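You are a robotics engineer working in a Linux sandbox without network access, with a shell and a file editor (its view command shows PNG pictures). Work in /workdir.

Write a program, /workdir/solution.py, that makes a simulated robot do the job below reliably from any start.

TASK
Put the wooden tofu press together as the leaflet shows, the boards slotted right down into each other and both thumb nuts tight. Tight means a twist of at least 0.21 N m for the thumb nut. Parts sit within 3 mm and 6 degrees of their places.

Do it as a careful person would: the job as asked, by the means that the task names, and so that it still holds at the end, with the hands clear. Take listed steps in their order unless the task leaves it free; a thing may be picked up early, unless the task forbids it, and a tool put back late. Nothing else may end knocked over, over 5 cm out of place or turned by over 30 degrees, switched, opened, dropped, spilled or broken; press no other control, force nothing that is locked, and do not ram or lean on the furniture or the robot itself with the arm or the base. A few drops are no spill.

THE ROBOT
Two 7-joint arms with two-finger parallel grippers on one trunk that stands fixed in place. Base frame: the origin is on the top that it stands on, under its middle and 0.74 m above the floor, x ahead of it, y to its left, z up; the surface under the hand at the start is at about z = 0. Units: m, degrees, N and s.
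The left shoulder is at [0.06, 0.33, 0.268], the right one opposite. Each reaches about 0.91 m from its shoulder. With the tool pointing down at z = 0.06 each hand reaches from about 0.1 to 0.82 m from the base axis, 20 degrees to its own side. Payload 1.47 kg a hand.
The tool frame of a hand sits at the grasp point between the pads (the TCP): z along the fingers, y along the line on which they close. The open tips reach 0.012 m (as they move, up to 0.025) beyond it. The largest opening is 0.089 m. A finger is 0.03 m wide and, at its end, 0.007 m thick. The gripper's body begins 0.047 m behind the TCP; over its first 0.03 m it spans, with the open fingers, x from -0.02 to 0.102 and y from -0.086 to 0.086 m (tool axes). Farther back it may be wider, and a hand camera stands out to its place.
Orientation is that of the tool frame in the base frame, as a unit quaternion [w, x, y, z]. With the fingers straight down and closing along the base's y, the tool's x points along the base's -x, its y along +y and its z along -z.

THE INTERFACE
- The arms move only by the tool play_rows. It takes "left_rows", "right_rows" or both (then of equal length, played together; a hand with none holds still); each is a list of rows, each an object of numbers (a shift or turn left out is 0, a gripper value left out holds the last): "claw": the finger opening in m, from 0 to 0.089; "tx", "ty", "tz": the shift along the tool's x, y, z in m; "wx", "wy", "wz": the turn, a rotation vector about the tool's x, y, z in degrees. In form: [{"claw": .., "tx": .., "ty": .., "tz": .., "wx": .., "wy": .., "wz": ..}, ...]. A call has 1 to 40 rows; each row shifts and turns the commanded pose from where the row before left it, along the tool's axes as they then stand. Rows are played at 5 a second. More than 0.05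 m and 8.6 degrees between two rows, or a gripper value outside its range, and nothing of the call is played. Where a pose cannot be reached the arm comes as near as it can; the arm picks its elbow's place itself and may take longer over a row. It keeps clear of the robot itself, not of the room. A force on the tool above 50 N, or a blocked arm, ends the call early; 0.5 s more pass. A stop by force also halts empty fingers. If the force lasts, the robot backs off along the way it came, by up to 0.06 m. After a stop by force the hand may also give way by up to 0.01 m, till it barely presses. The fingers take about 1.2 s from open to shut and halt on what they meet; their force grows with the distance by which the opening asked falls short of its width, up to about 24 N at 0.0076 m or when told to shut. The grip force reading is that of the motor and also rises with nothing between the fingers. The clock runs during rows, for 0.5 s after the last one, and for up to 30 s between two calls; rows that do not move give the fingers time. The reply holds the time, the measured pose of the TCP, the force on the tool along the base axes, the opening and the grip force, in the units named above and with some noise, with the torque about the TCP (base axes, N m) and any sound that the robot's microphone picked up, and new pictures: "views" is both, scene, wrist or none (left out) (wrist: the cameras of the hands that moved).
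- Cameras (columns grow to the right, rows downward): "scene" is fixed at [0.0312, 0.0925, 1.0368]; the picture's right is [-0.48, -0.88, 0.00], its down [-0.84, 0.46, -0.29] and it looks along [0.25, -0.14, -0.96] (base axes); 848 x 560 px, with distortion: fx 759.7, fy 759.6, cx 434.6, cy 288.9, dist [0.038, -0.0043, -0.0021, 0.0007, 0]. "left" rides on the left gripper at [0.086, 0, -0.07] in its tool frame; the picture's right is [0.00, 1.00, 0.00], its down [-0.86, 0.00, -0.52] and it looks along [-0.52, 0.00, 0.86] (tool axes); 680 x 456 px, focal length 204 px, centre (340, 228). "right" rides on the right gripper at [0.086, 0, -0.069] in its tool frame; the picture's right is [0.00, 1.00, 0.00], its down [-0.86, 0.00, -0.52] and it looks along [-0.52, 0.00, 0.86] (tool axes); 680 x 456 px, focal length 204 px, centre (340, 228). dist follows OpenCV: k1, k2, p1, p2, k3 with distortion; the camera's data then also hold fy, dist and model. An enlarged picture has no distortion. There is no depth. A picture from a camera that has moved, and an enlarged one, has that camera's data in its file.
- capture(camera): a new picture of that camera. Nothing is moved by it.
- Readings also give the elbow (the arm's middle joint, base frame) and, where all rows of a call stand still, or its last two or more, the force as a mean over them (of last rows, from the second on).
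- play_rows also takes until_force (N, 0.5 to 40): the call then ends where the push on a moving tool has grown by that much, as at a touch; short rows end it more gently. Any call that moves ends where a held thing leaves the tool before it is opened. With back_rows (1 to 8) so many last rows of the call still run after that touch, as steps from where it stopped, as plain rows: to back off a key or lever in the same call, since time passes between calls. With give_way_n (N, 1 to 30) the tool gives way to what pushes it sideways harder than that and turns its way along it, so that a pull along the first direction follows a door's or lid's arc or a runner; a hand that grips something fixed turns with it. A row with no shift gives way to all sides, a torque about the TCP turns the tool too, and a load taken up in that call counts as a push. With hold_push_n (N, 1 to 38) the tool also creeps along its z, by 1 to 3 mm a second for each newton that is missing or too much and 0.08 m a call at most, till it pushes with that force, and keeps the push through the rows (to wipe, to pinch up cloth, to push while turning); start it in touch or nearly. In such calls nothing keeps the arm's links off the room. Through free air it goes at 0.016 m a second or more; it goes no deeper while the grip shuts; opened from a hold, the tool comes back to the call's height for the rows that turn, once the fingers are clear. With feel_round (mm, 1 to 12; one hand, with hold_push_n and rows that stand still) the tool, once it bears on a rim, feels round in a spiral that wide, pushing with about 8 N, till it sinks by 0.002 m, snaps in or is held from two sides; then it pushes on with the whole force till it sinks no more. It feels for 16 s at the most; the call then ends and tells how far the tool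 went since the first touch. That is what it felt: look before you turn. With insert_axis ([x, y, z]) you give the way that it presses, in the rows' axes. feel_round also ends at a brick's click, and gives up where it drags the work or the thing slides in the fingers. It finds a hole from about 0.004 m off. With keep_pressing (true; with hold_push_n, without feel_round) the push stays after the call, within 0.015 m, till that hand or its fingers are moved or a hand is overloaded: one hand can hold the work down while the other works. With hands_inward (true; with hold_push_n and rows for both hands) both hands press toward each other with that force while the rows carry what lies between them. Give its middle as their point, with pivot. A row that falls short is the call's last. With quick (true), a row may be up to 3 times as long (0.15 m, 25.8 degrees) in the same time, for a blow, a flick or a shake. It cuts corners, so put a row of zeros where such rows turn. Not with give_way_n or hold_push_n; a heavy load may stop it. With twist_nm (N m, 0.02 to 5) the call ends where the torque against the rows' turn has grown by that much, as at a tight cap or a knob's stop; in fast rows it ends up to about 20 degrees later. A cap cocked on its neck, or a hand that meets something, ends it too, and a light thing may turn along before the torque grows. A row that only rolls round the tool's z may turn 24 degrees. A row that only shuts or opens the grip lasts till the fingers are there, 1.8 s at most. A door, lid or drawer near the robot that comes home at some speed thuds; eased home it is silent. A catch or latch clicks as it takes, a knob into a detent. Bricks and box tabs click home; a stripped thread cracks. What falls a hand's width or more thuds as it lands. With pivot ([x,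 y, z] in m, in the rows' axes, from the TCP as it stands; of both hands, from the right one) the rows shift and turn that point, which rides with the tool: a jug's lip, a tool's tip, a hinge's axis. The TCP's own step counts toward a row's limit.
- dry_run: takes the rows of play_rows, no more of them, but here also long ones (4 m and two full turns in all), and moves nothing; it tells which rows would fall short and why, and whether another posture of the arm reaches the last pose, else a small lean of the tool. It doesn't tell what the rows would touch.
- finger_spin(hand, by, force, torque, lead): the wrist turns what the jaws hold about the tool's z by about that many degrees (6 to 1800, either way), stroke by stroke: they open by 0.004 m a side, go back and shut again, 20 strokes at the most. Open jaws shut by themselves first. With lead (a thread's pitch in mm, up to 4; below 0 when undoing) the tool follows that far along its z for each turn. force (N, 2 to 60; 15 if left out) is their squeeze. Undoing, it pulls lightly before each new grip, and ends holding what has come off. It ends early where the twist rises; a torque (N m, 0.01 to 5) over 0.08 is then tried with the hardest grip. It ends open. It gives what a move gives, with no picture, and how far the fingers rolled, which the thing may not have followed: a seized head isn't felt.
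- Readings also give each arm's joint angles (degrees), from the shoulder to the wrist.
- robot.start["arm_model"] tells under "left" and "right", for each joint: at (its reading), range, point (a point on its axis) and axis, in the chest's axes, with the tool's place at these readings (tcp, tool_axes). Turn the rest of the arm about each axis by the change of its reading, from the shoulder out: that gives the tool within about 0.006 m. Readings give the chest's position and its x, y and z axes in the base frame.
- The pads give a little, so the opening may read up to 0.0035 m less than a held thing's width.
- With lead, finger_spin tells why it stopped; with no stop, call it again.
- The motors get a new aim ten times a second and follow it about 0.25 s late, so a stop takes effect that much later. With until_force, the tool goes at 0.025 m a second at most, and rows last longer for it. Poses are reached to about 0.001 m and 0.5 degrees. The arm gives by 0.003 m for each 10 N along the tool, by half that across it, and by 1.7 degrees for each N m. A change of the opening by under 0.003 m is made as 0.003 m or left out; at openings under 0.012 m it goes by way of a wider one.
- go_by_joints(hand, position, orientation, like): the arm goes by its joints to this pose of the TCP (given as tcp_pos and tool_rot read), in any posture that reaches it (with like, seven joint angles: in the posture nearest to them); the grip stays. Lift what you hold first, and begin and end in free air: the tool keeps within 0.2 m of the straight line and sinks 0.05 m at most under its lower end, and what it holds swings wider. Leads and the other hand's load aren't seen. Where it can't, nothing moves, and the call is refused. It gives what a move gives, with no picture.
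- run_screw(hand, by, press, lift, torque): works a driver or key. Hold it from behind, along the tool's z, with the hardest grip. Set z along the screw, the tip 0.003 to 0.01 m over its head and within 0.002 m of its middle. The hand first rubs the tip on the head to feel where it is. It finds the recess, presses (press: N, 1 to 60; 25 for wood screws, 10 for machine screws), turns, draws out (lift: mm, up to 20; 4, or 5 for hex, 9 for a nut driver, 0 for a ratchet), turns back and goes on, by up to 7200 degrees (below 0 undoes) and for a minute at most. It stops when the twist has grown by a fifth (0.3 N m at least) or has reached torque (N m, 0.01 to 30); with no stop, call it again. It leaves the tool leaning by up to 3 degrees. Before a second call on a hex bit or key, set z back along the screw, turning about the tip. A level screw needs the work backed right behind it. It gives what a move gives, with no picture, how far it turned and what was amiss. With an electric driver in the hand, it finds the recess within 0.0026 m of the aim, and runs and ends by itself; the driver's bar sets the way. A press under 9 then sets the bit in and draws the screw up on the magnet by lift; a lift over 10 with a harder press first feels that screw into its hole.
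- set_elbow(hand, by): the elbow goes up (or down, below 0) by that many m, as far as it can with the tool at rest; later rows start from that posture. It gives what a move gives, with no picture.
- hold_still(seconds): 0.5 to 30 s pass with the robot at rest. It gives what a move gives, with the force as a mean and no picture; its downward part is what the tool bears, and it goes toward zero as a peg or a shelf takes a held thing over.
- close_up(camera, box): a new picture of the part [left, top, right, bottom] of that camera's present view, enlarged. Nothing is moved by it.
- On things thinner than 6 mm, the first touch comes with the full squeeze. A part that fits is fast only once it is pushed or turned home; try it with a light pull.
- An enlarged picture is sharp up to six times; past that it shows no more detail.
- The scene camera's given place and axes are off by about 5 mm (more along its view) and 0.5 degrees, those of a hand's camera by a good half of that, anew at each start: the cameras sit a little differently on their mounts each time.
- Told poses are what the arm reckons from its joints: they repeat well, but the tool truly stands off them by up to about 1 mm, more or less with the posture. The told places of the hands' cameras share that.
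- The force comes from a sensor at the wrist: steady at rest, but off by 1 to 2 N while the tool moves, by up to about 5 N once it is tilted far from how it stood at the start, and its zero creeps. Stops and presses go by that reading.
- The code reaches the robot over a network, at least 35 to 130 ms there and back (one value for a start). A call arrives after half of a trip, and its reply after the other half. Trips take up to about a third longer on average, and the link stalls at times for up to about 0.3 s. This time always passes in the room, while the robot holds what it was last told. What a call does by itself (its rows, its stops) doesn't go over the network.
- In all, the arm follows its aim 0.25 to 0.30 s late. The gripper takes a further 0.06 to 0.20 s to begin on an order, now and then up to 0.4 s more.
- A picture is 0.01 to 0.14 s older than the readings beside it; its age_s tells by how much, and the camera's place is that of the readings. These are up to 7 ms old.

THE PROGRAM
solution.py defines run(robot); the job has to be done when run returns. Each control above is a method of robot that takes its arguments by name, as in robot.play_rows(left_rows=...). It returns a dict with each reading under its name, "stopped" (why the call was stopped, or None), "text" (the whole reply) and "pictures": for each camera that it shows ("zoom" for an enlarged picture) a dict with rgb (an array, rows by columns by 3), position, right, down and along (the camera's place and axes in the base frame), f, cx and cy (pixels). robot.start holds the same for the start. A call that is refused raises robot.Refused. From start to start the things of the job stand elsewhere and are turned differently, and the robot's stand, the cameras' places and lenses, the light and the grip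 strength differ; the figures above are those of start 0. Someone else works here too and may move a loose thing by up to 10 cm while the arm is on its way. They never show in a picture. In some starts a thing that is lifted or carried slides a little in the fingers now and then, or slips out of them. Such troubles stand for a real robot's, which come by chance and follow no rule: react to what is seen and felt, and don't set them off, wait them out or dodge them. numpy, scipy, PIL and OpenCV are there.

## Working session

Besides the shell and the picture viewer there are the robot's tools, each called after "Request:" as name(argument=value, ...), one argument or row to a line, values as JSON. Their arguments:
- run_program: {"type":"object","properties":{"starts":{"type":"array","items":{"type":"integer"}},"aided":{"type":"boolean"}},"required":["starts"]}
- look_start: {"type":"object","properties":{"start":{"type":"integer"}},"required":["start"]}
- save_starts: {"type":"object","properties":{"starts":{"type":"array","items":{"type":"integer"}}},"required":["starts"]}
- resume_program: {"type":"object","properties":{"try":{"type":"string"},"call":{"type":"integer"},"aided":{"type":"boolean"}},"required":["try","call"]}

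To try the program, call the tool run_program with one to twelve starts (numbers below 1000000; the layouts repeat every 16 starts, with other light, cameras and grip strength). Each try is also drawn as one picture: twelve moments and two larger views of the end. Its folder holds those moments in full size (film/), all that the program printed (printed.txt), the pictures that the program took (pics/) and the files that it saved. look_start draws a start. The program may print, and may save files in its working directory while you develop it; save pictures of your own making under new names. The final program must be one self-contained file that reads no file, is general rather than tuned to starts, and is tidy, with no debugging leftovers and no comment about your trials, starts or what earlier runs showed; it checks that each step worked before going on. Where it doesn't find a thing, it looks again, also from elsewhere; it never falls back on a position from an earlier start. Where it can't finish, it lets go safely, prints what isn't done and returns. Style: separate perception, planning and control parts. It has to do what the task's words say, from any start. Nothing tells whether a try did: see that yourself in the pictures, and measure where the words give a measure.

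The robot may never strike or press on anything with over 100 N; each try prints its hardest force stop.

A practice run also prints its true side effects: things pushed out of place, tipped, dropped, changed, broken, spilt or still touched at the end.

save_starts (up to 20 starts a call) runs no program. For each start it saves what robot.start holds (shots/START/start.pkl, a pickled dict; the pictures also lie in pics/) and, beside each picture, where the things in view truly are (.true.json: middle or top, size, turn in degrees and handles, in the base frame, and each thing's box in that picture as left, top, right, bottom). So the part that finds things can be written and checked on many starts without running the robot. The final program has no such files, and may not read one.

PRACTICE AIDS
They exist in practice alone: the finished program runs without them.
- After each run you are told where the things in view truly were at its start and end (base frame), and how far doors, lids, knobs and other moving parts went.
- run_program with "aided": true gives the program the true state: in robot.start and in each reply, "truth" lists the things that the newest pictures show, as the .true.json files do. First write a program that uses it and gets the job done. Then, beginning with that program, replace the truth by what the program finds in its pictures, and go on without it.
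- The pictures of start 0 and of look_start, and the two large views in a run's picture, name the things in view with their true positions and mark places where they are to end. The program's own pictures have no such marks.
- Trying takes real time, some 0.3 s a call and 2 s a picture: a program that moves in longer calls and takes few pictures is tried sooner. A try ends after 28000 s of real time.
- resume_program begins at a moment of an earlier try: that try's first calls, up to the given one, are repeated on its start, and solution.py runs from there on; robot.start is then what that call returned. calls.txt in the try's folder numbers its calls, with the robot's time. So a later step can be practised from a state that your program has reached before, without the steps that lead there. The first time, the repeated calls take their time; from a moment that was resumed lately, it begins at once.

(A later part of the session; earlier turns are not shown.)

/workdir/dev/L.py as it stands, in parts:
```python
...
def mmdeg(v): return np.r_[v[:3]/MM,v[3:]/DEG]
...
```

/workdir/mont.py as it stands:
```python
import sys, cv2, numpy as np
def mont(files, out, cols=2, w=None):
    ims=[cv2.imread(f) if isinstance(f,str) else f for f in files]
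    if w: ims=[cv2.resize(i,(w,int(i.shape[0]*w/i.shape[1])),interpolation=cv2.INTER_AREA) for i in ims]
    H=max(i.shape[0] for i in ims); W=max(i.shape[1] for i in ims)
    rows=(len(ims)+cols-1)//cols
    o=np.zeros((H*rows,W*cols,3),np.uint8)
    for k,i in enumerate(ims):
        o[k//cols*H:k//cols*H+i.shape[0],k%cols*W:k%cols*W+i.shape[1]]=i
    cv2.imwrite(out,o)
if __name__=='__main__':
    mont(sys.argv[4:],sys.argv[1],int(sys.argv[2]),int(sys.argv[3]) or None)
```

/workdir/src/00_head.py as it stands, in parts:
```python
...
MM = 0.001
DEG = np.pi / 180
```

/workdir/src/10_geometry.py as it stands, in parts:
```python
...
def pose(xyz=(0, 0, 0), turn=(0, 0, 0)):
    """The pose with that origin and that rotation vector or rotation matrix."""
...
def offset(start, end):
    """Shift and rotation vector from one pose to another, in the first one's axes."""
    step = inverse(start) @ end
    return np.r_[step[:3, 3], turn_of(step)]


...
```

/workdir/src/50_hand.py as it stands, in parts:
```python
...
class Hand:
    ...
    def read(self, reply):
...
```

```bash
cd /workdir; cat > dev/t.py <<'EOF'
exec(open('dev/L.py').read())
L=pickle.load(open('runs/017_start0/log.pkl','rb'))
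aim=L[0][2].copy(); np.set_printoptions(precision=2)
for tag,d,T,q in L:
    aim=aim@pose(d[:3],d[3:]*DEG)
    print('%-6s'%tag,'aim',aim[:3,3]*1e3,'got',T[:3,3]*1e3,'err',(T[:3,3]-aim[:3,3])*1e3)
EOF
python3 dev/t.py
```

```text
zero   aim [320.1 -99.9 260.5] got [320.1 -99.9 260.5] err [0. 0. 0.]
creep  aim [319.9 -99.9 260.5] got [320.1 -99.9 260.5] err [ 0.2  0.  -0. ]
creep  aim [319.7 -99.9 260.5] got [320.1 -99.9 260.5] err [ 0.4  0.  -0. ]
creep  aim [319.5 -99.9 260.5] got [320.1 -99.9 260.5] err [ 0.6  0.  -0. ]
creep  aim [319.3 -99.9 260.5] got [ 319.7 -100.1  260.5] err [ 0.4 -0.2 -0. ]
creep  aim [319.1  -99.91 260.51] got [ 319.6 -100.1  260.5] err [ 0.5  -0.19 -0.01]
creep  aim [318.9  -99.91 260.51] got [ 319.6 -100.1  260.5] err [ 0.7  -0.19 -0.01]
creep  aim [318.7  -99.91 260.51] got [ 318.6 -100.6  260.3] err [-0.1  -0.69 -0.21]
creep  aim [318.5  -99.91 260.51] got [ 318.7 -100.5  260.3] err [ 0.2  -0.59 -0.21]
creep  aim [318.3  -99.91 260.51] got [ 318.7 -100.5  260.3] err [ 0.4  -0.59 -0.21]
creep  aim [318.1  -99.91 260.51] got [ 318.7 -100.5  260.3] err [ 0.6  -0.59 -0.21]
creep  aim [318.3  -99.91 260.51] got [ 318.7 -100.5  260.4] err [ 0.4  -0.59 -0.11]
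creep  aim [318.5  -99.91 260.51] got [ 318.7 -100.5  260.4] err [ 0.2  -0.59 -0.11]
creep  aim [318.7  -99.91 260.51] got [ 318.7 -100.5  260.3] err [-0.   -0.59 -0.21]
creep  aim [318.9  -99.91 260.51] got [ 318.7 -100.5  260.3] err [-0.2  -0.59 -0.21]
creep  aim [319.1  -99.91 260.51] got [319.8 -99.9 260.6] err [0.7  0.01 0.09]
creep  aim [319.3 -99.9 260.5] got [319.7 -99.9 260.5] err [ 0.4  0.  -0. ]
creep  aim [319.5 -99.9 260.5] got [319.7 -99.9 260.5] err [ 0.2  0.  -0. ]
creep  aim [319.7 -99.9 260.5] got [319.7 -99.9 260.5] err [-0.  0. -0.]
creep  aim [319.9 -99.9 260.5] got [319.7 -99.9 260.5] err [-0.2  0.  -0. ]
creep  aim [320.1 -99.9 260.5] got [319.7 -99.9 260.5] err [-0.4  0.   0. ]
one2   aim [318.07 -97.37 260.52] got [318.4 -98.  260.5] err [ 0.33 -0.63 -0.02]
one2   aim [319.66 -99.9  260.5 ] got [ 319.8 -100.   260.4] err [ 0.14 -0.1  -0.1 ]
one2   aim [317.87 -98.   260.52] got [317.7 -98.6 260.7] err [-0.17 -0.6   0.18]
one2   aim [320.28 -99.88 260.5 ] got [ 320.4 -100.1  260.4] err [ 0.12 -0.22 -0.1 ]
one2   aim [318.21 -98.46 260.51] got [318.4 -98.7 260.4] err [ 0.19 -0.24 -0.11]
one2   aim [ 320.53 -100.49  260.5 ] got [ 320.5 -101.3  260.2] err [-0.03 -0.81 -0.3 ]
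one2   aim [318.72 -98.16 260.51] got [319.2 -99.  260.3] err [ 0.48 -0.84 -0.21]
one2   aim [ 320.49 -100.09  260.5 ] got [ 320.5 -100.7  260.1] err [ 0.01 -0.61 -0.4 ]
one6   aim [315.78 -94.47 260.54] got [315.5 -94.8 260.1] err [-0.28 -0.33 -0.44]
one6   aim [320.74 -99.58 260.5 ] got [321.  -99.4 260. ] err [ 0.26  0.18 -0.5 ]
one6   aim [313.81 -94.41 260.55] got [314.2 -94.6 260. ] err [ 0.39 -0.19 -0.55]
one6   aim [ 319.8  -102.11  260.5 ] got [ 319.6 -102.   260. ] err [-0.2   0.11 -0.5 ]
one6   aim [312.1  -95.34 260.56] got [312.  -96.  260.1] err [-0.1  -0.66 -0.46]
one6   aim [ 318.28 -100.5   260.51] got [ 317.9 -100.8  260.1] err [-0.38 -0.3  -0.41]
one6   aim [313.45 -92.84 260.55] got [313.5 -93.4 260.3] err [ 0.05 -0.56 -0.25]
one6   aim [319.54 -97.42 260.51] got [319.  -97.7 260.2] err [-0.54 -0.28 -0.31]
one20  aim [297.92 -74.23 260.68] got [298.  -74.7 260.4] err [ 0.08 -0.47 -0.28]
one20  aim [319.42 -99.11 260.51] got [319.7 -99.4 260.5] err [ 0.28 -0.29 -0.01]
one20  aim [304.82 -78.85 260.63] got [304.6 -79.8 260.7] err [-0.22 -0.95  0.07]
one20  aim [324.42 -93.49 260.49] got [324.4 -93.8 260.4] err [-0.02 -0.31 -0.09]
one20  aim [302.58 -69.38 260.67] got [301.9 -70.  260.2] err [-0.68 -0.62 -0.47]
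one20  aim [323.8  -86.38 260.5 ] got [323.7 -86.7 260.1] err [-0.1  -0.32 -0.4 ]
one20  aim [299.6  -66.41 260.69] got [299.3 -67.1 260.3] err [-0.3  -0.69 -0.39]
one20  aim [319.87 -89.32 260.52] got [319.6 -89.9 260.3] err [-0.27 -0.58 -0.22]
slow6  aim [315.1  -82.2  260.57] got [315.4 -82.4 260.6] err [ 0.3  -0.2   0.03]
slow6  aim [321.8  -89.2  260.51] got [321.6 -89.8 260.7] err [-0.2  -0.6   0.19]
slow6  aim [316.87 -82.14 260.55] got [316.9 -82.4 260.7] err [ 0.03 -0.26  0.15]
slow6  aim [321.78 -86.6  260.52] got [321.4 -86.7 260.2] err [-0.38 -0.1  -0.32]
slow6  aim [314.46 -79.34 260.57] got [314.  -79.6 260.1] err [-0.46 -0.26 -0.47]
slow6  aim [321.85 -85.2  260.52] got [321.3 -85.7 260.8] err [-0.55 -0.5   0.28]
slow6  aim [316.64 -81.   260.56] got [316.2 -81.4 260.4] err [-0.44 -0.4  -0.16]
slow6  aim [323.2  -87.76 260.51] got [322.6 -87.9 260.5] err [-0.6  -0.14 -0.01]
turn   aim [323.2  -87.76 260.51] got [322.7 -88.1 260.4] err [-0.5  -0.34 -0.11]
creep  aim [323.05 -87.63 260.51] got [322.7 -88.1 260.4] err [-0.35 -0.47 -0.11]
creep  aim [322.89 -87.5  260.51] got [322.7 -88.1 260.4] err [-0.19 -0.6  -0.11]
creep  aim [322.74 -87.37 260.51] got [322.1 -87.7 260.4] err [-0.64 -0.33 -0.11]
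creep  aim [322.59 -87.25 260.51] got [322.2 -87.7 260.4] err [-0.39 -0.45 -0.11]
creep  aim [322.43 -87.12 260.51] got [322.2 -87.7 260.4] err [-0.23 -0.58 -0.11]
creep  aim [322.28 -86.99 260.51] got [322.2 -87.7 260.4] err [-0.08 -0.71 -0.11]
creep  aim [322.12 -86.86 260.51] got [322.2 -87.7 260.4] err [ 0.08 -0.84 -0.11]
creep  aim [321.97 -86.74 260.51] got [321.4 -86.2 260.2] err [-0.57  0.54 -0.31]
creep  aim [321.82 -86.61 260.52] got [321.4 -86.3 260.2] err [-0.42  0.31 -0.32]
creep  aim [321.66 -86.48 260.52] got [321.4 -86.3 260.2] err [-0.26  0.18 -0.32]
creep  aim [321.82 -86.61 260.52] got [321.4 -86.3 260.2] err [-0.42  0.31 -0.32]
creep  aim [321.97 -86.74 260.51] got [321.4 -86.3 260.2] err [-0.57  0.44 -0.31]
creep  aim [322.12 -86.86 260.51] got [321.4 -86.3 260.2] err [-0.72  0.56 -0.31]
creep  aim [322.28 -86.99 260.51] got [321.4 -86.3 260.2] err [-0.88  0.69 -0.31]
creep  aim [322.43 -87.12 260.51] got [321.7 -87.9 260.1] err [-0.73 -0.78 -0.41]
creep  aim [322.59 -87.25 260.51] got [321.8 -87.8 260.1] err [-0.79 -0.55 -0.41]
creep  aim [322.74 -87.37 260.51] got [321.8 -87.8 260.1] err [-0.94 -0.43 -0.41]
creep  aim [322.89 -87.5  260.51] got [321.7 -87.8 260.1] err [-1.19 -0.3  -0.41]
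creep  aim [323.05 -87.63 260.51] got [321.7 -87.8 260.1] err [-1.35 -0.17 -0.41]
creep  aim [323.2  -87.76 260.51] got [322.8 -87.9 260. ] err [-0.4  -0.14 -0.51]
one2   aim [322.46 -84.89 260.52] got [322.  -85.4 260.1] err [-0.46 -0.51 -0.42]
one2   aim [322.36 -87.61 260.51] got [321.9 -87.7 260. ] err [-0.46 -0.09 -0.51]
one2   aim [322.17 -84.13 260.52] got [321.6 -83.6 260.6] err [-0.57  0.53  0.08]
one2   aim [322.12 -86.67 260.51] got [321.3 -86.2 260.3] err [-0.82  0.47 -0.21]
one2   aim [321.43 -83.62 260.52] got [320.8 -83.5 260.5] err [-0.63  0.12 -0.02]
one2   aim [322.14 -86.06 260.52] got [322.2 -85.8 260.2] err [ 0.06  0.26 -0.32]
one2   aim [322.04 -82.73 260.52] got [321.1 -82.9 260.3] err [-0.94 -0.17 -0.22]
one2   aim [322.31 -86.15 260.51] got [321.7 -85.9 260. ] err [-0.61  0.25 -0.51]
one6   aim [320.49 -78.04 260.54] got [319.9 -78.3 260.2] err [-0.59 -0.26 -0.34]
one6   aim [322.69 -86.31 260.51] got [321.8 -86.  260.2] err [-0.89  0.31 -0.31]
one6   aim [319.97 -78.31 260.54] got [319.8 -78.6 260.1] err [-0.17 -0.29 -0.44]
one6   aim [322.44 -86.57 260.51] got [322.1 -86.6 260.8] err [-0.34 -0.03  0.29]
one6   aim [321.57 -78.92 260.53] got [321.  -79.4 260.6] err [-0.57 -0.48  0.07]
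one6   aim [323.63 -86.92 260.5 ] got [323.3 -86.6 260.9] err [-0.33  0.32  0.4 ]
one6   aim [321.99 -80.08 260.53] got [321.7 -80.  260.6] err [-0.29  0.08  0.07]
one6   aim [322.31 -87.76 260.51] got [321.8 -88.3 260.4] err [-0.51 -0.54 -0.11]
one20  aim [324.33 -61.39 260.55] got [323.6 -60.9 260.4] err [-0.73  0.49 -0.15]
one20  aim [324.14 -90.72 260.49] got [323.8 -91.  260.4] err [-0.34 -0.28 -0.09]
one20  aim [319.56 -62.01 260.58] got [318.8 -61.9 260.9] err [-0.76  0.11  0.32]
one20  aim [324.57 -94.21 260.48] got [323.7 -94.4 260.6] err [-0.87 -0.19  0.12]
one20  aim [317.86 -65.13 260.58] got [317.3 -65.3 260.7] err [-0.56 -0.17  0.12]
one20  aim [323.22 -90.82 260.5 ] got [323.  -90.6 260.2] err [-0.22  0.22 -0.3 ]
one20  aim [314.04 -61.23 260.61] got [313.2 -61.1 260.5] err [-0.84  0.13 -0.11]
one20  aim [317.69 -83.59 260.55] got [317.1 -83.8 260.5] err [-0.59 -0.21 -0.05]
slow6  aim [318.18 -74.97 260.56] got [317.7 -75.4 260.9] err [-0.48 -0.43  0.34]
slow6  aim [320.37 -82.84 260.53] got [319.2 -82.8 260.7] err [-1.17  0.04  0.17]
slow6  aim [319.74 -74.9  260.55] got [319.3 -74.8 260.6] err [-0.44  0.1   0.05]
slow6  aim [321.09 -83.6  260.53] got [320.4 -83.4 260.8] err [-0.69  0.2   0.27]
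slow6  aim [320.84 -74.01 260.55] got [320.3 -73.5 260. ] err [-0.54  0.51 -0.55]
slow6  aim [322.57 -82.61 260.52] got [321.3 -81.5 260.5] err [-1.27  1.11 -0.02]
slow6  aim [321.62 -74.64 260.54] got [320.3 -74.7 260.1] err [-1.32 -0.06 -0.44]
slow6  aim [322.01 -81.37 260.53] got [321.2 -81.  260.3] err [-0.81  0.37 -0.23]
```

```bash
cd /workdir; cat > dev/t.py <<'EOF'
exec(open('dev/L.py').read())
L=pickle.load(open('runs/017_start0/log.pkl','rb'))
aim=L[0][2].copy(); np.set_printoptions(precision=2); prev=None
P=[]
for tag,d,T,q in L:
    aim=aim@pose(d[:3],d[3:]*DEG); P.append(T[:3,3]*1e3)
    if tag=='creep' and (prev is None or np.abs(T[:3,3]-prev).max()>.15*MM): print('aim',aim[:3,3]*1e3,'got',T[:3,3]*1e3,np.degrees(q),mmdeg(offset(aim,T))[3:])
    prev=T[:3,3]
P=np.array(P); P=P[np.r_[True,np.abs(np.diff(P,axis=0)).max(1)>.15]]
# look for a lattice: strongest plane waves
best=[]
for ang in np.arange(0,180,.25):
    u=np.array([np.cos(ang*DEG),np.sin(ang*DEG)]); s=P[:,:2]@u
    per=np.arange(.4,2.2,.002); A=np.abs(np.exp(2j*np.pi*s[:,None]/per).mean(0)); best.append((A.max(),ang,per[A.argmax()]))
print(len(P),sorted(best)[-6:])
for c in ([60,-330],[0,0]):
  for nm,s in(('r',np.linalg.norm(P[:,:2]-c,axis=1)),('az',np.degrees(np.arctan2(*(P[:,:2]-c).T[::-1])))):
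    per=np.arange(.3,2.2,.001) if nm=='r' else np.arange(.04,.5,.0002); A=np.abs(np.exp(2j*np.pi*s[:,None]/per).mean(0)); print(c,nm,A.max(),per[A.argmax()])
EOF
python3 dev/t.py
```

```text
aim [319.3 -99.9 260.5] got [ 319.7 -100.1  260.5] [  61.4  -26.3  -17.1  135.5   -7.7   70.1 -131.7] [0. 0. 0.]
aim [318.7  -99.91 260.51] got [ 318.6 -100.6  260.3] [  61.4  -26.6  -17.   135.7   -7.7   70.1 -131.5] [0.11 0.   0.  ]
aim [319.1  -99.91 260.51] got [319.8 -99.9 260.6] [  61.4  -26.3  -17.1  135.5   -7.7   70.1 -131.7] [0. 0. 0.]
aim [322.74 -87.37 260.51] got [322.1 -87.7 260.4] [ 54.9 -23.5 -10.7 134.1  -4.2  69.1 -93.8] [-0.12  0.02 -0.03]
aim [321.97 -86.74 260.51] got [321.4 -86.2 260.2] [ 54.9 -23.4 -10.6 134.   -4.1  69.  -93.7] [-0.12  0.02 -0.03]
aim [322.43 -87.12 260.51] got [321.7 -87.9 260.1] [ 54.8 -23.5 -10.7 134.1  -4.2  69.1 -93.8] [-0.12  0.02 -0.03]
aim [323.2  -87.76 260.51] got [322.8 -87.9 260. ] [ 54.8 -23.4 -10.8 134.1  -4.2  69.  -94. ] [-0.12  0.02 -0.03]
73 [(np.float64(0.36868573538804683), np.float64(7.75), np.float64(0.5860000000000002)), (np.float64(0.3688226069552817), np.float64(64.75), np.float64(1.8840000000000012)), (np.float64(0.3735498897151554), np.float64(170.5), np.float64(0.9160000000000005)), (np.float64(0.3763035243554784), np.float64(115.0), np.float64(0.5360000000000001)), (np.float64(0.38353626192997997), np.float64(115.25), np.float64(0.5340000000000001)), (np.float64(0.38416113481886055), np.float64(12.25), np.float64(0.44400000000000006))]
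[60, -330] r 0.2520736092478807 1.6880000000000013
[60, -330] az 0.2911322435136454 0.367999999999998
[0, 0] r 0.24901337313092603 0.5060000000000002
[0, 0] az 0.2635288906669591 0.38839999999999786
```

```bash
cd /workdir; cat > solution.py <<'EOF'
def run(robot):
    print(list(robot.start.keys()))
    def show(r):
        print(r['time_s'],r['left_tcp_pos'],r['left_tool_rot'],r['left_force'],r['left_wrist_torque'],r['left_gripper_width'],r['left_joint angles'][6],'STOP',r['stopped'])
        print({k:v for k,v in r.items() if k not in robot.start or k in('sound',)})
        c=robot.capture(camera='left')
        print([(t['name'],t['centre'],t['yaw'],t['tilt']) for t in c['truth'] if t['name'] in('thumb nut','tofu press base','rubber buffer')])
    r=robot.finger_spin(hand='left',by=720,lead=1.25,torque=0.25); show(r); print(r['text'])
    for k in range(3):
        r=robot.finger_spin(hand='left',by=720,lead=1.25,torque=0.25); show(r); print(r['text'].split('\n')[-3:])
EOF
```

```text
(no output)
```

Request:
resume_program(
  try="015_start0",
  call=383,
  aided=true,
)

```text
start 0: the program ran to its end; ended at 663 s after 8 calls; force stops 0; side effects: none; picture: runs/018_start0/film.png
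truly, at the start (base frame, m): tofu press base middle [0.266, 0.01, 0.067], turned 79.0 degrees; drain plate middle [0.169, 0.215, 0.006], turned -87.0 degrees; long side board middle [0.403, -0.149, 0.04], turned 176.0 degrees; short end board middle [0.352, -0.304, 0.035], turned -156.0 degrees; long side board middle [0.4, -0.191, 0.04], turned 176.0 degrees; short end board middle [0.369, -0.342, 0.035], turned -156.0 degrees; wooden plunger middle [0.423, 0.221, 0.029], turned -93.0 degrees; press bar middle [0.451, -0.002, 0.007], turned 95.0 degrees; rubber buffer middle [0.342, 0.241, 0.008], turned 53.0 degrees; rubber buffer middle [0.212, 0.302, 0.008], turned 35.0 degrees; thumb nut middle [0.212, -0.161, 0.009], turned 72.0 degrees; thumb nut middle [0.147, -0.216, 0.009], turned 69.0 degrees; iron pot prong middle [0.345, 0.425, 0.044], turned -180.0 degrees; iron pot prong middle [0.345, 0.465, 0.044], turned -180.0 degrees; leaflet middle [0.606, 0.021, 0.133], turned -91.0 degrees; long board rack middle [0.402, -0.17, 0.01], turned -94.0 degrees
truly, at the end (base frame, m): tofu press base middle [0.265, 0.01, 0.067], turned 78.0 degrees; drain plate middle [0.153, 0.137, 0.006], turned -88.0 degrees; long side board middle [0.232, 0.017, 0.043], turned -102.0 degrees; short end board middle [0.255, -0.043, 0.048], turned 168.0 degrees; long side board middle [0.298, 0.003, 0.043], turned -102.0 degrees; short end board middle [0.276, 0.063, 0.048], turned -11.0 degrees; wooden plunger middle [0.265, 0.009, 0.061], turned 78.0 degrees; press bar middle [0.264, 0.01, 0.102], turned 78.0 degrees; rubber buffer middle [0.247, -0.076, 0.117], turned 33.0 degrees; rubber buffer middle [0.283, 0.096, 0.117], turned 130.0 degrees; thumb nut middle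 [0.247, -0.076, 0.134], turned 59.0 degrees; thumb nut middle [0.147, -0.216, 0.009], turned 69.0 degrees; long board rack middle [0.402, -0.17, 0.01], turned -94.0 degrees; short board rack middle [0.361, -0.323, 0.01], turned -66.0 degrees; leaflet middle [0.606, 0.021, 0.133], turned -91.0 degrees
e: [-0.11, -0.01, -0.01]
left_gripper_width: 0.0477
left_gripper_force: 0.0
left_joint angles: [40.5, 0.5, 25.3, 128.8, -1.5, 50.2, -34.5]
left_elbow: [0.083, 0.281, 0.5611]
right_tcp_pos: [0.391, -0.3591, 0.6225]
right_tool_rot: [-0.035, 0.989, 0.131, 0.056]
right_force: [0.0, 0.3, 0.5]
right_mean force: [0.19, 0.24, 0.52]
right_wrist_torque: [-0.05, 0.02, 0.02]
right_gripper_width: 0.0355
right_gripper_force: 0.0
right_joint angles: [73.5, -3.1, -77.6, 45.0, 3.0, 130.2, -17.2]
right_elbow: [0.1079, -0.3491, 0.5611]
chest position: [0.0, 0.0002, 0.268]
chest axes: [[1.0, 0.0, 0.0], [0.0, 1.0, 0.0], [0.0, 0.0, 1.0]]
fingers rolled: 720.0
strokes: 6
595.4 [0.2467, -0.0768, 0.1545] [0.013, -0.636, 0.771, -0.011] [0.5, 0.7, -0.1] [-0.1, 0.05, 0.0] 0.0477 -33.1 STOP None
{'left_mean force': [0.61, 0.71, -0.02], 'right_mean force': [0.13, 0.19, 0.49], 'fingers rolled': 720.0, 'strokes': 6}
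[('tofu press base', [0.265, 0.01, 0.067], 78.0, 0), ('rubber buffer', [0.248, -0.076, 0.117], 33.0, 0), ('rubber buffer', [0.283, 0.096, 0.117], 130.0, 0), ('thumb nut', [0.248, -0.076, 0.136], 78.0, 0), ('thumb nut', [0.147, -0.216, 0.009], 69.0, 0)]
['chest axes: [[1.0, 0.0, 0.0], [0.0, 1.0, 0.0], [0.0, 0.0, 1.0]]', 'fingers rolled: 720.0', 'strokes: 6']
649.4 [0.2465, -0.0769, 0.151] [0.015, -0.633, 0.774, -0.011] [0.2, 0.4, -0.4] [-0.06, 0.01, 0.01] 0.0477 -32.7 STOP None
{'left_mean force': [0.23, 0.46, -0.38], 'right_mean force': [-0.09, 0.23, 0.4], 'fingers rolled': 720.0, 'strokes': 6}
[('tofu press base', [0.265, 0.01, 0.067], 78.0, 0), ('rubber buffer', [0.247, -0.076, 0.117], 33.0, 0), ('rubber buffer', [0.283, 0.096, 0.117], 130.0, 0), ('thumb nut', [0.247, -0.076, 0.134], 75.0, 0), ('thumb nut', [0.147, -0.216, 0.009], 69.0, 0)]
['chest axes: [[1.0, 0.0, 0.0], [0.0, 1.0, 0.0], [0.0, 0.0, 1.0]]', 'fingers rolled: 720.0', 'strokes: 6']
662.5 [0.2465, -0.0768, 0.151] [0.014, -0.543, 0.84, -0.009] [0.0, 0.6, -0.5] [-0.08, -0.02, 0.0] 0.0477 -46.0 STOP the twist at the wrist rose to the torque asked for
{'left_mean force': [0.07, 0.5, -0.48], 'right_mean force': [-0.09, 0.2, 0.41], 'fingers rolled': 1.0, 'strokes': 2}
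[('tofu press base', [0.265, 0.01, 0.067], 78.0, 0), ('rubber buffer', [0.247, -0.076, 0.117], 33.0, 0), ('rubber buffer', [0.283, 0.096, 0.117], 130.0, 0), ('thumb nut', [0.247, -0.076, 0.134], 59.0, 0), ('thumb nut', [0.147, -0.216, 0.009], 69.0, 0)]
['fingers rolled: 1.0', 'strokes: 2', 'stopped: the twist at the wrist rose to the torque asked for']
```

```bash
cd /workdir; cat runs/018_start0/calls.txt | tail -9; head -c 1800 runs/018_start0/printed.txt; cat > solution.py <<'EOF'
import numpy as np
def run(robot):
    def show(tag,r,pic=True):
        w,x,y,z=r['left_tool_rot']
        s=''
        if pic:
            c=robot.capture(camera='left')
            s=[(t['name'][:5],t['centre'],t['yaw']) for t in c['truth'] if t['name'] in('thumb nut','tofu press base') and t['centre'][2]>.05]
        print(tag,'yaw %.1f'%np.degrees(2*np.arctan2(y,x)),r['left_force'],r['left_wrist_torque'],r['left_gripper_width'],r['stopped'],s,[l for l in r['text'].split('\n') if 'sound' in l or 'heard' in l])
    show('open',robot.hold_still(seconds=1))
    robot.play_rows(left_rows=[{'claw':0}]); show('shut',robot.hold_still(seconds=1))
    for k in range(24):
        show(k,robot.play_rows(left_rows=[{'wz':2},{},{}]),k%3==2)
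    robot.play_rows(left_rows=[{'claw':.047}]); show('open',robot.hold_still(seconds=1))
EOF
```

```text
383 488.7 s play_rows
384 541.1 s finger_spin
385 541.1 s capture
386 595.4 s finger_spin
387 595.4 s capture
388 649.4 s finger_spin
389 649.5 s capture
390 662.5 s finger_spin
391 662.6 s capture
['stopped', 'text', 'time_s', 'left_tcp_pos', 'left_tool_rot', 'left_force', 'left_wrist_torque', 'left_gripper_width', 'left_gripper_force', 'left_joint angles', 'left_elbow', 'right_tcp_pos', 'right_tool_rot', 'right_force', 'right_wrist_torque', 'right_gripper_width', 'right_gripper_force', 'right_joint angles', 'right_elbow', "left joints allow a turn about the tool's z of", 'chest position', 'chest axes', 'stopped in row 8 (left hand)', 'truth', 'pictures', 'arm_model']
541.1 [0.2467, -0.0768, 0.1581] [0.007, -0.635, 0.773, -0.007] [0.0, 0.7, 0.1] [-0.11, -0.01, -0.01] 0.0477 -34.5 STOP None
{'left_mean force': [0.05, 0.67, 0.09], 'right_mean force': [0.19, 0.24, 0.52], 'fingers rolled': 720.0, 'strokes': 6}
[('tofu press base', [0.265, 0.01, 0.067], 78.0, 0), ('rubber buffer', [0.247, -0.075, 0.117], 33.0, 0), ('rubber buffer', [0.282, 0.096, 0.117], 130.0, 0), ('thumb nut', [0.247, -0.076, 0.139], 79.0, 0), ('thumb nut', [0.147, -0.216, 0.009], 69.0, 0)]
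time_s: 541.1
left_tcp_pos: [0.2467, -0.0768, 0.1581]
left_tool_rot: [0.007, -0.635, 0.773, -0.007]
left_force: [0.0, 0.7, 0.1]
left_mean force: [0.05, 0.67, 0.09]
left_wrist_torque: [-0.11, -0.01, -0.01]
left_gripper_width: 0.0477
left_gripper_force: 0.0
left_joint angles: [40.5, 0.5, 25.3, 128.8, -1.5, 50.2, -34.5]
left_elbow: [0.083, 0.281, 0.5611]
right_tcp_pos: [0.391, -0.3591, 0.6225]
right_tool_rot: [-0.035, 0.989, 0.131, 0.056]
right_force: [0.0, 0.3, 0.5]
right_mean force: [0.19, 0.24, 0.52]
right_wrist_torque: [-0.05, 0.02, 0.02]
right_gripper_width: 0.0355
right_gripper_force: 0.0
right_joint angles: [73.5, -3.1, -77.6, 45.0, 3.0, 130.2, -17.2]
right_elbow: [0.1079, -0.3491, 0.5611]
chest position: [0.0, 0.0002, 0.268]
chest axes: [[1.0, 0.0, 0.0], [0.0, 1.0, 0.0], [0.0, 0.0, 1.0]]
fingers rolled: 720.
```

Request:
resume_program(
  try="018_start0",
  call=389,
  aided=true,
)

```text
start 0: the program ran to its end; ended at 686 s after 40 calls; force stops 0; side effects: none; picture: runs/019_start0/film.png
truly, at the start (base frame, m): tofu press base middle [0.266, 0.01, 0.067], turned 79.0 degrees; drain plate middle [0.169, 0.215, 0.006], turned -87.0 degrees; long side board middle [0.403, -0.149, 0.04], turned 176.0 degrees; short end board middle [0.352, -0.304, 0.035], turned -156.0 degrees; long side board middle [0.4, -0.191, 0.04], turned 176.0 degrees; short end board middle [0.369, -0.342, 0.035], turned -156.0 degrees; wooden plunger middle [0.423, 0.221, 0.029], turned -93.0 degrees; press bar middle [0.451, -0.002, 0.007], turned 95.0 degrees; rubber buffer middle [0.342, 0.241, 0.008], turned 53.0 degrees; rubber buffer middle [0.212, 0.302, 0.008], turned 35.0 degrees; thumb nut middle [0.212, -0.161, 0.009], turned 72.0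 degrees; thumb nut middle [0.147, -0.216, 0.009], turned 69.0 degrees; iron pot prong middle [0.345, 0.425, 0.044], turned -180.0 degrees; iron pot prong middle [0.345, 0.465, 0.044], turned -180.0 degrees; leaflet middle [0.606, 0.021, 0.133], turned -91.0 degrees; long board rack middle [0.402, -0.17, 0.01], turned -94.0 degrees
truly, at the end (base frame, m): tofu press base middle [0.266, 0.01, 0.067], turned 77.0 degrees; drain plate middle [0.153, 0.137, 0.006], turned -88.0 degrees; long side board middle [0.233, 0.017, 0.043], turned -103.0 degrees; short end board middle [0.254, -0.043, 0.048], turned 167.0 degrees; long side board middle [0.299, 0.002, 0.043], turned -103.0 degrees; short end board middle [0.278, 0.063, 0.048], turned -12.0 degrees; wooden plunger middle [0.266, 0.009, 0.061], turned 77.0 degrees; press bar middle [0.265, 0.01, 0.102], turned 77.0 degrees; rubber buffer middle [0.247, -0.075, 0.117], turned 32.0 degrees; rubber buffer middle [0.285, 0.096, 0.117], turned 129.0 degrees; thumb nut middle [0.247, -0.076, 0.134], turned 47.0 degrees; thumb nut middle [0.147, -0.216, 0.009], turned 69.0 degrees; long board rack middle [0.402, -0.17, 0.01], turned -94.0 degrees; short board rack middle [0.361, -0.323, 0.01], turned -66.0 degrees; leaflet middle [0.606, 0.021, 0.133], turned -91.0 degrees
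.0)] []
shut yaw 258.6 [0.1, 0.4, 0.0] [-0.06, 0.04, 0.01] 0.0318 None [('tofu ', [0.265, 0.01, 0.067], 78.0), ('thumb', [0.247, -0.076, 0.134], 75.0)] []
0 yaw 256.7 [0.2, 1.0, -0.1] [-0.16, 0.05, 0.07] 0.0318 None  []
1 yaw 254.7 [0.5, 0.7, 0.2] [-0.05, 0.11, 0.1] 0.0318 None  []
2 yaw 252.8 [0.2, 0.8, -0.2] [-0.08, 0.03, 0.15] 0.0318 None [('tofu ', [0.265, 0.01, 0.067], 78.0), ('thumb', [0.247, -0.076, 0.134], 69.0)] []
3 yaw 250.9 [-0.4, -0.1, 0.4] [-0.05, 0.07, 0.22] 0.0318 None  []
4 yaw 248.8 [0.3, 0.3, -0.2] [-0.13, 0.03, 0.13] 0.0318 None  []
5 yaw 247.2 [0.1, 0.7, -0.3] [-0.1, -0.01, 0.1] 0.0318 None [('tofu ', [0.265, 0.01, 0.067], 78.0), ('thumb', [0.247, -0.076, 0.134], 64.0)] []
6 yaw 244.8 [0.3, 0.5, -0.3] [-0.11, 0.1, 0.16] 0.0318 None  []
7 yaw 243.1 [0.1, 0.9, -0.1] [-0.11, 0.05, 0.17] 0.0318 None  []
8 yaw 241.2 [0.0, 1.2, -0.1] [-0.17, 0.02, 0.21] 0.0318 None [('tofu ', [0.265, 0.01, 0.067], 78.0), ('thumb', [0.247, -0.076, 0.134], 58.0)] []
9 yaw 238.8 [-0.2, 1.2, 0.0] [-0.15, 0.0, 0.28] 0.0318 None  []
10 yaw 237.1 [0.4, 0.1, -0.2] [-0.13, -0.02, 0.2] 0.0318 None  []
11 yaw 235.2 [0.2, 0.4, -0.3] [-0.07, 0.07, 0.21] 0.0318 None [('tofu ', [0.265, 0.01, 0.067], 78.0), ('thumb', [0.247, -0.076, 0.134], 57.0)] []
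12 yaw 233.0 [0.1, 0.4, -0.3] [-0.04, 0.06, 0.19] 0.0318 None  []
13 yaw 230.8 [0.8, 0.1, -0.4] [-0.08, 0.11, 0.14] 0.0318 None  []
14 yaw 229.2 [0.7, 1.1, 0.1] [-0.14, 0.12, 0.17] 0.0314 None [('tofu ', [0.265, 0.01, 0.067], 78.0), ('thumb', [0.247, -0.076, 0.134], 56.0)] []
15 yaw 226.9 [0.4, 0.7, 0.4] [-0.03, 0.14, 0.14] 0.0314 None  []
16 yaw 224.7 [1.0, 0.3, 0.4] [0.03, 0.39, 0.13] 0.0311 None  []
17 yaw 223.0 [0.7, 0.0, -0.1] [0.02, 0.33, 0.23] 0.0311 None [('tofu ', [0.265, 0.01, 0.067], 78.0), ('thumb', [0.247, -0.076, 0.134], 56.0)] []
18 yaw 221.0 [1.3, 3.5, 0.8] [-0.08, 0.15, 0.25] 0.0307 None  []
19 yaw 219.2 [0.6, 0.2, -0.2] [-0.04, 0.19, 0.4] 0.0307 None  []
20 yaw 217.0 [-2.0, 2.0, 0.2] [-0.05, 0.08, 0.3] 0.0307 None [('tofu ', [0.265, 0.01, 0.067], 78.0), ('thumb', [0.247, -0.076, 0.134], 52.0)] []
21 yaw 215.1 [-2.1, 4.9, 1.9] [-0.11, 0.03, 0.2] 0.0307 None  []
22 yaw 213.1 [0.3, 0.4, -0.6] [0.01, 0.2, 0.32] 0.0307 None  []
23 yaw 211.5 [-1.6, 1.6, 0.3] [-0.01, 0.3, 0.43] 0.0307 None [('tofu ', [0.266, 0.01, 0.067], 77.0), ('thumb', [0.247, -0.076, 0.134], 48.0)] []
open yaw 210.4 [0.3, 0.4, -0.3] [-0.05, 0.02, 0.0] 0.0466 None [('tofu ', [0.266, 0.01, 0.067], 77.0), ('thumb', [0.247, -0.076, 0.134], 47.0)] []
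```

```bash
cd /workdir; cat runs/019_start0/printed.txt
```

```text
open yaw 258.6 [0.2, 0.4, -0.5] [-0.06, 0.01, 0.01] 0.0477 None [('tofu ', [0.265, 0.01, 0.067], 78.0), ('thumb', [0.247, -0.076, 0.134], 75.0)] []
shut yaw 258.6 [0.1, 0.4, 0.0] [-0.06, 0.04, 0.01] 0.0318 None [('tofu ', [0.265, 0.01, 0.067], 78.0), ('thumb', [0.247, -0.076, 0.134], 75.0)] []
0 yaw 256.7 [0.2, 1.0, -0.1] [-0.16, 0.05, 0.07] 0.0318 None  []
1 yaw 254.7 [0.5, 0.7, 0.2] [-0.05, 0.11, 0.1] 0.0318 None  []
2 yaw 252.8 [0.2, 0.8, -0.2] [-0.08, 0.03, 0.15] 0.0318 None [('tofu ', [0.265, 0.01, 0.067], 78.0), ('thumb', [0.247, -0.076, 0.134], 69.0)] []
3 yaw 250.9 [-0.4, -0.1, 0.4] [-0.05, 0.07, 0.22] 0.0318 None  []
4 yaw 248.8 [0.3, 0.3, -0.2] [-0.13, 0.03, 0.13] 0.0318 None  []
5 yaw 247.2 [0.1, 0.7, -0.3] [-0.1, -0.01, 0.1] 0.0318 None [('tofu ', [0.265, 0.01, 0.067], 78.0), ('thumb', [0.247, -0.076, 0.134], 64.0)] []
6 yaw 244.8 [0.3, 0.5, -0.3] [-0.11, 0.1, 0.16] 0.0318 None  []
7 yaw 243.1 [0.1, 0.9, -0.1] [-0.11, 0.05, 0.17] 0.0318 None  []
8 yaw 241.2 [0.0, 1.2, -0.1] [-0.17, 0.02, 0.21] 0.0318 None [('tofu ', [0.265, 0.01, 0.067], 78.0), ('thumb', [0.247, -0.076, 0.134], 58.0)] []
9 yaw 238.8 [-0.2, 1.2, 0.0] [-0.15, 0.0, 0.28] 0.0318 None  []
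10 yaw 237.1 [0.4, 0.1, -0.2] [-0.13, -0.02, 0.2] 0.0318 None  []
11 yaw 235.2 [0.2, 0.4, -0.3] [-0.07, 0.07, 0.21] 0.0318 None [('tofu ', [0.265, 0.01, 0.067], 78.0), ('thumb', [0.247, -0.076, 0.134], 57.0)] []
12 yaw 233.0 [0.1, 0.4, -0.3] [-0.04, 0.06, 0.19] 0.0318 None  []
13 yaw 230.8 [0.8, 0.1, -0.4] [-0.08, 0.11, 0.14] 0.0318 None  []
14 yaw 229.2 [0.7, 1.1, 0.1] [-0.14, 0.12, 0.17] 0.0314 None [('tofu ', [0.265, 0.01, 0.067], 78.0), ('thumb', [0.247, -0.076, 0.134], 56.0)] []
15 yaw 226.9 [0.4, 0.7, 0.4] [-0.03, 0.14, 0.14] 0.0314 None  []
16 yaw 224.7 [1.0, 0.3, 0.4] [0.03, 0.39, 0.13] 0.0311 None  []
17 yaw 223.0 [0.7, 0.0, -0.1] [0.02, 0.33, 0.23] 0.0311 None [('tofu ', [0.265, 0.01, 0.067], 78.0), ('thumb', [0.247, -0.076, 0.134], 56.0)] []
18 yaw 221.0 [1.3, 3.5, 0.8] [-0.08, 0.15, 0.25] 0.0307 None  []
19 yaw 219.2 [0.6, 0.2, -0.2] [-0.04, 0.19, 0.4] 0.0307 None  []
20 yaw 217.0 [-2.0, 2.0, 0.2] [-0.05, 0.08, 0.3] 0.0307 None [('tofu ', [0.265, 0.01, 0.067], 78.0), ('thumb', [0.247, -0.076, 0.134], 52.0)] []
21 yaw 215.1 [-2.1, 4.9, 1.9] [-0.11, 0.03, 0.2] 0.0307 None  []
22 yaw 213.1 [0.3, 0.4, -0.6] [0.01, 0.2, 0.32] 0.0307 None  []
23 yaw 211.5 [-1.6, 1.6, 0.3] [-0.01, 0.3, 0.43] 0.0307 None [('tofu ', [0.266, 0.01, 0.067], 77.0), ('thumb', [0.247, -0.076, 0.134], 48.0)] []
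open yaw 210.4 [0.3, 0.4, -0.3] [-0.05, 0.02, 0.0] 0.0466 None [('tofu ', [0.266, 0.01, 0.067], 77.0), ('thumb', [0.247, -0.076, 0.134], 47.0)] []
```

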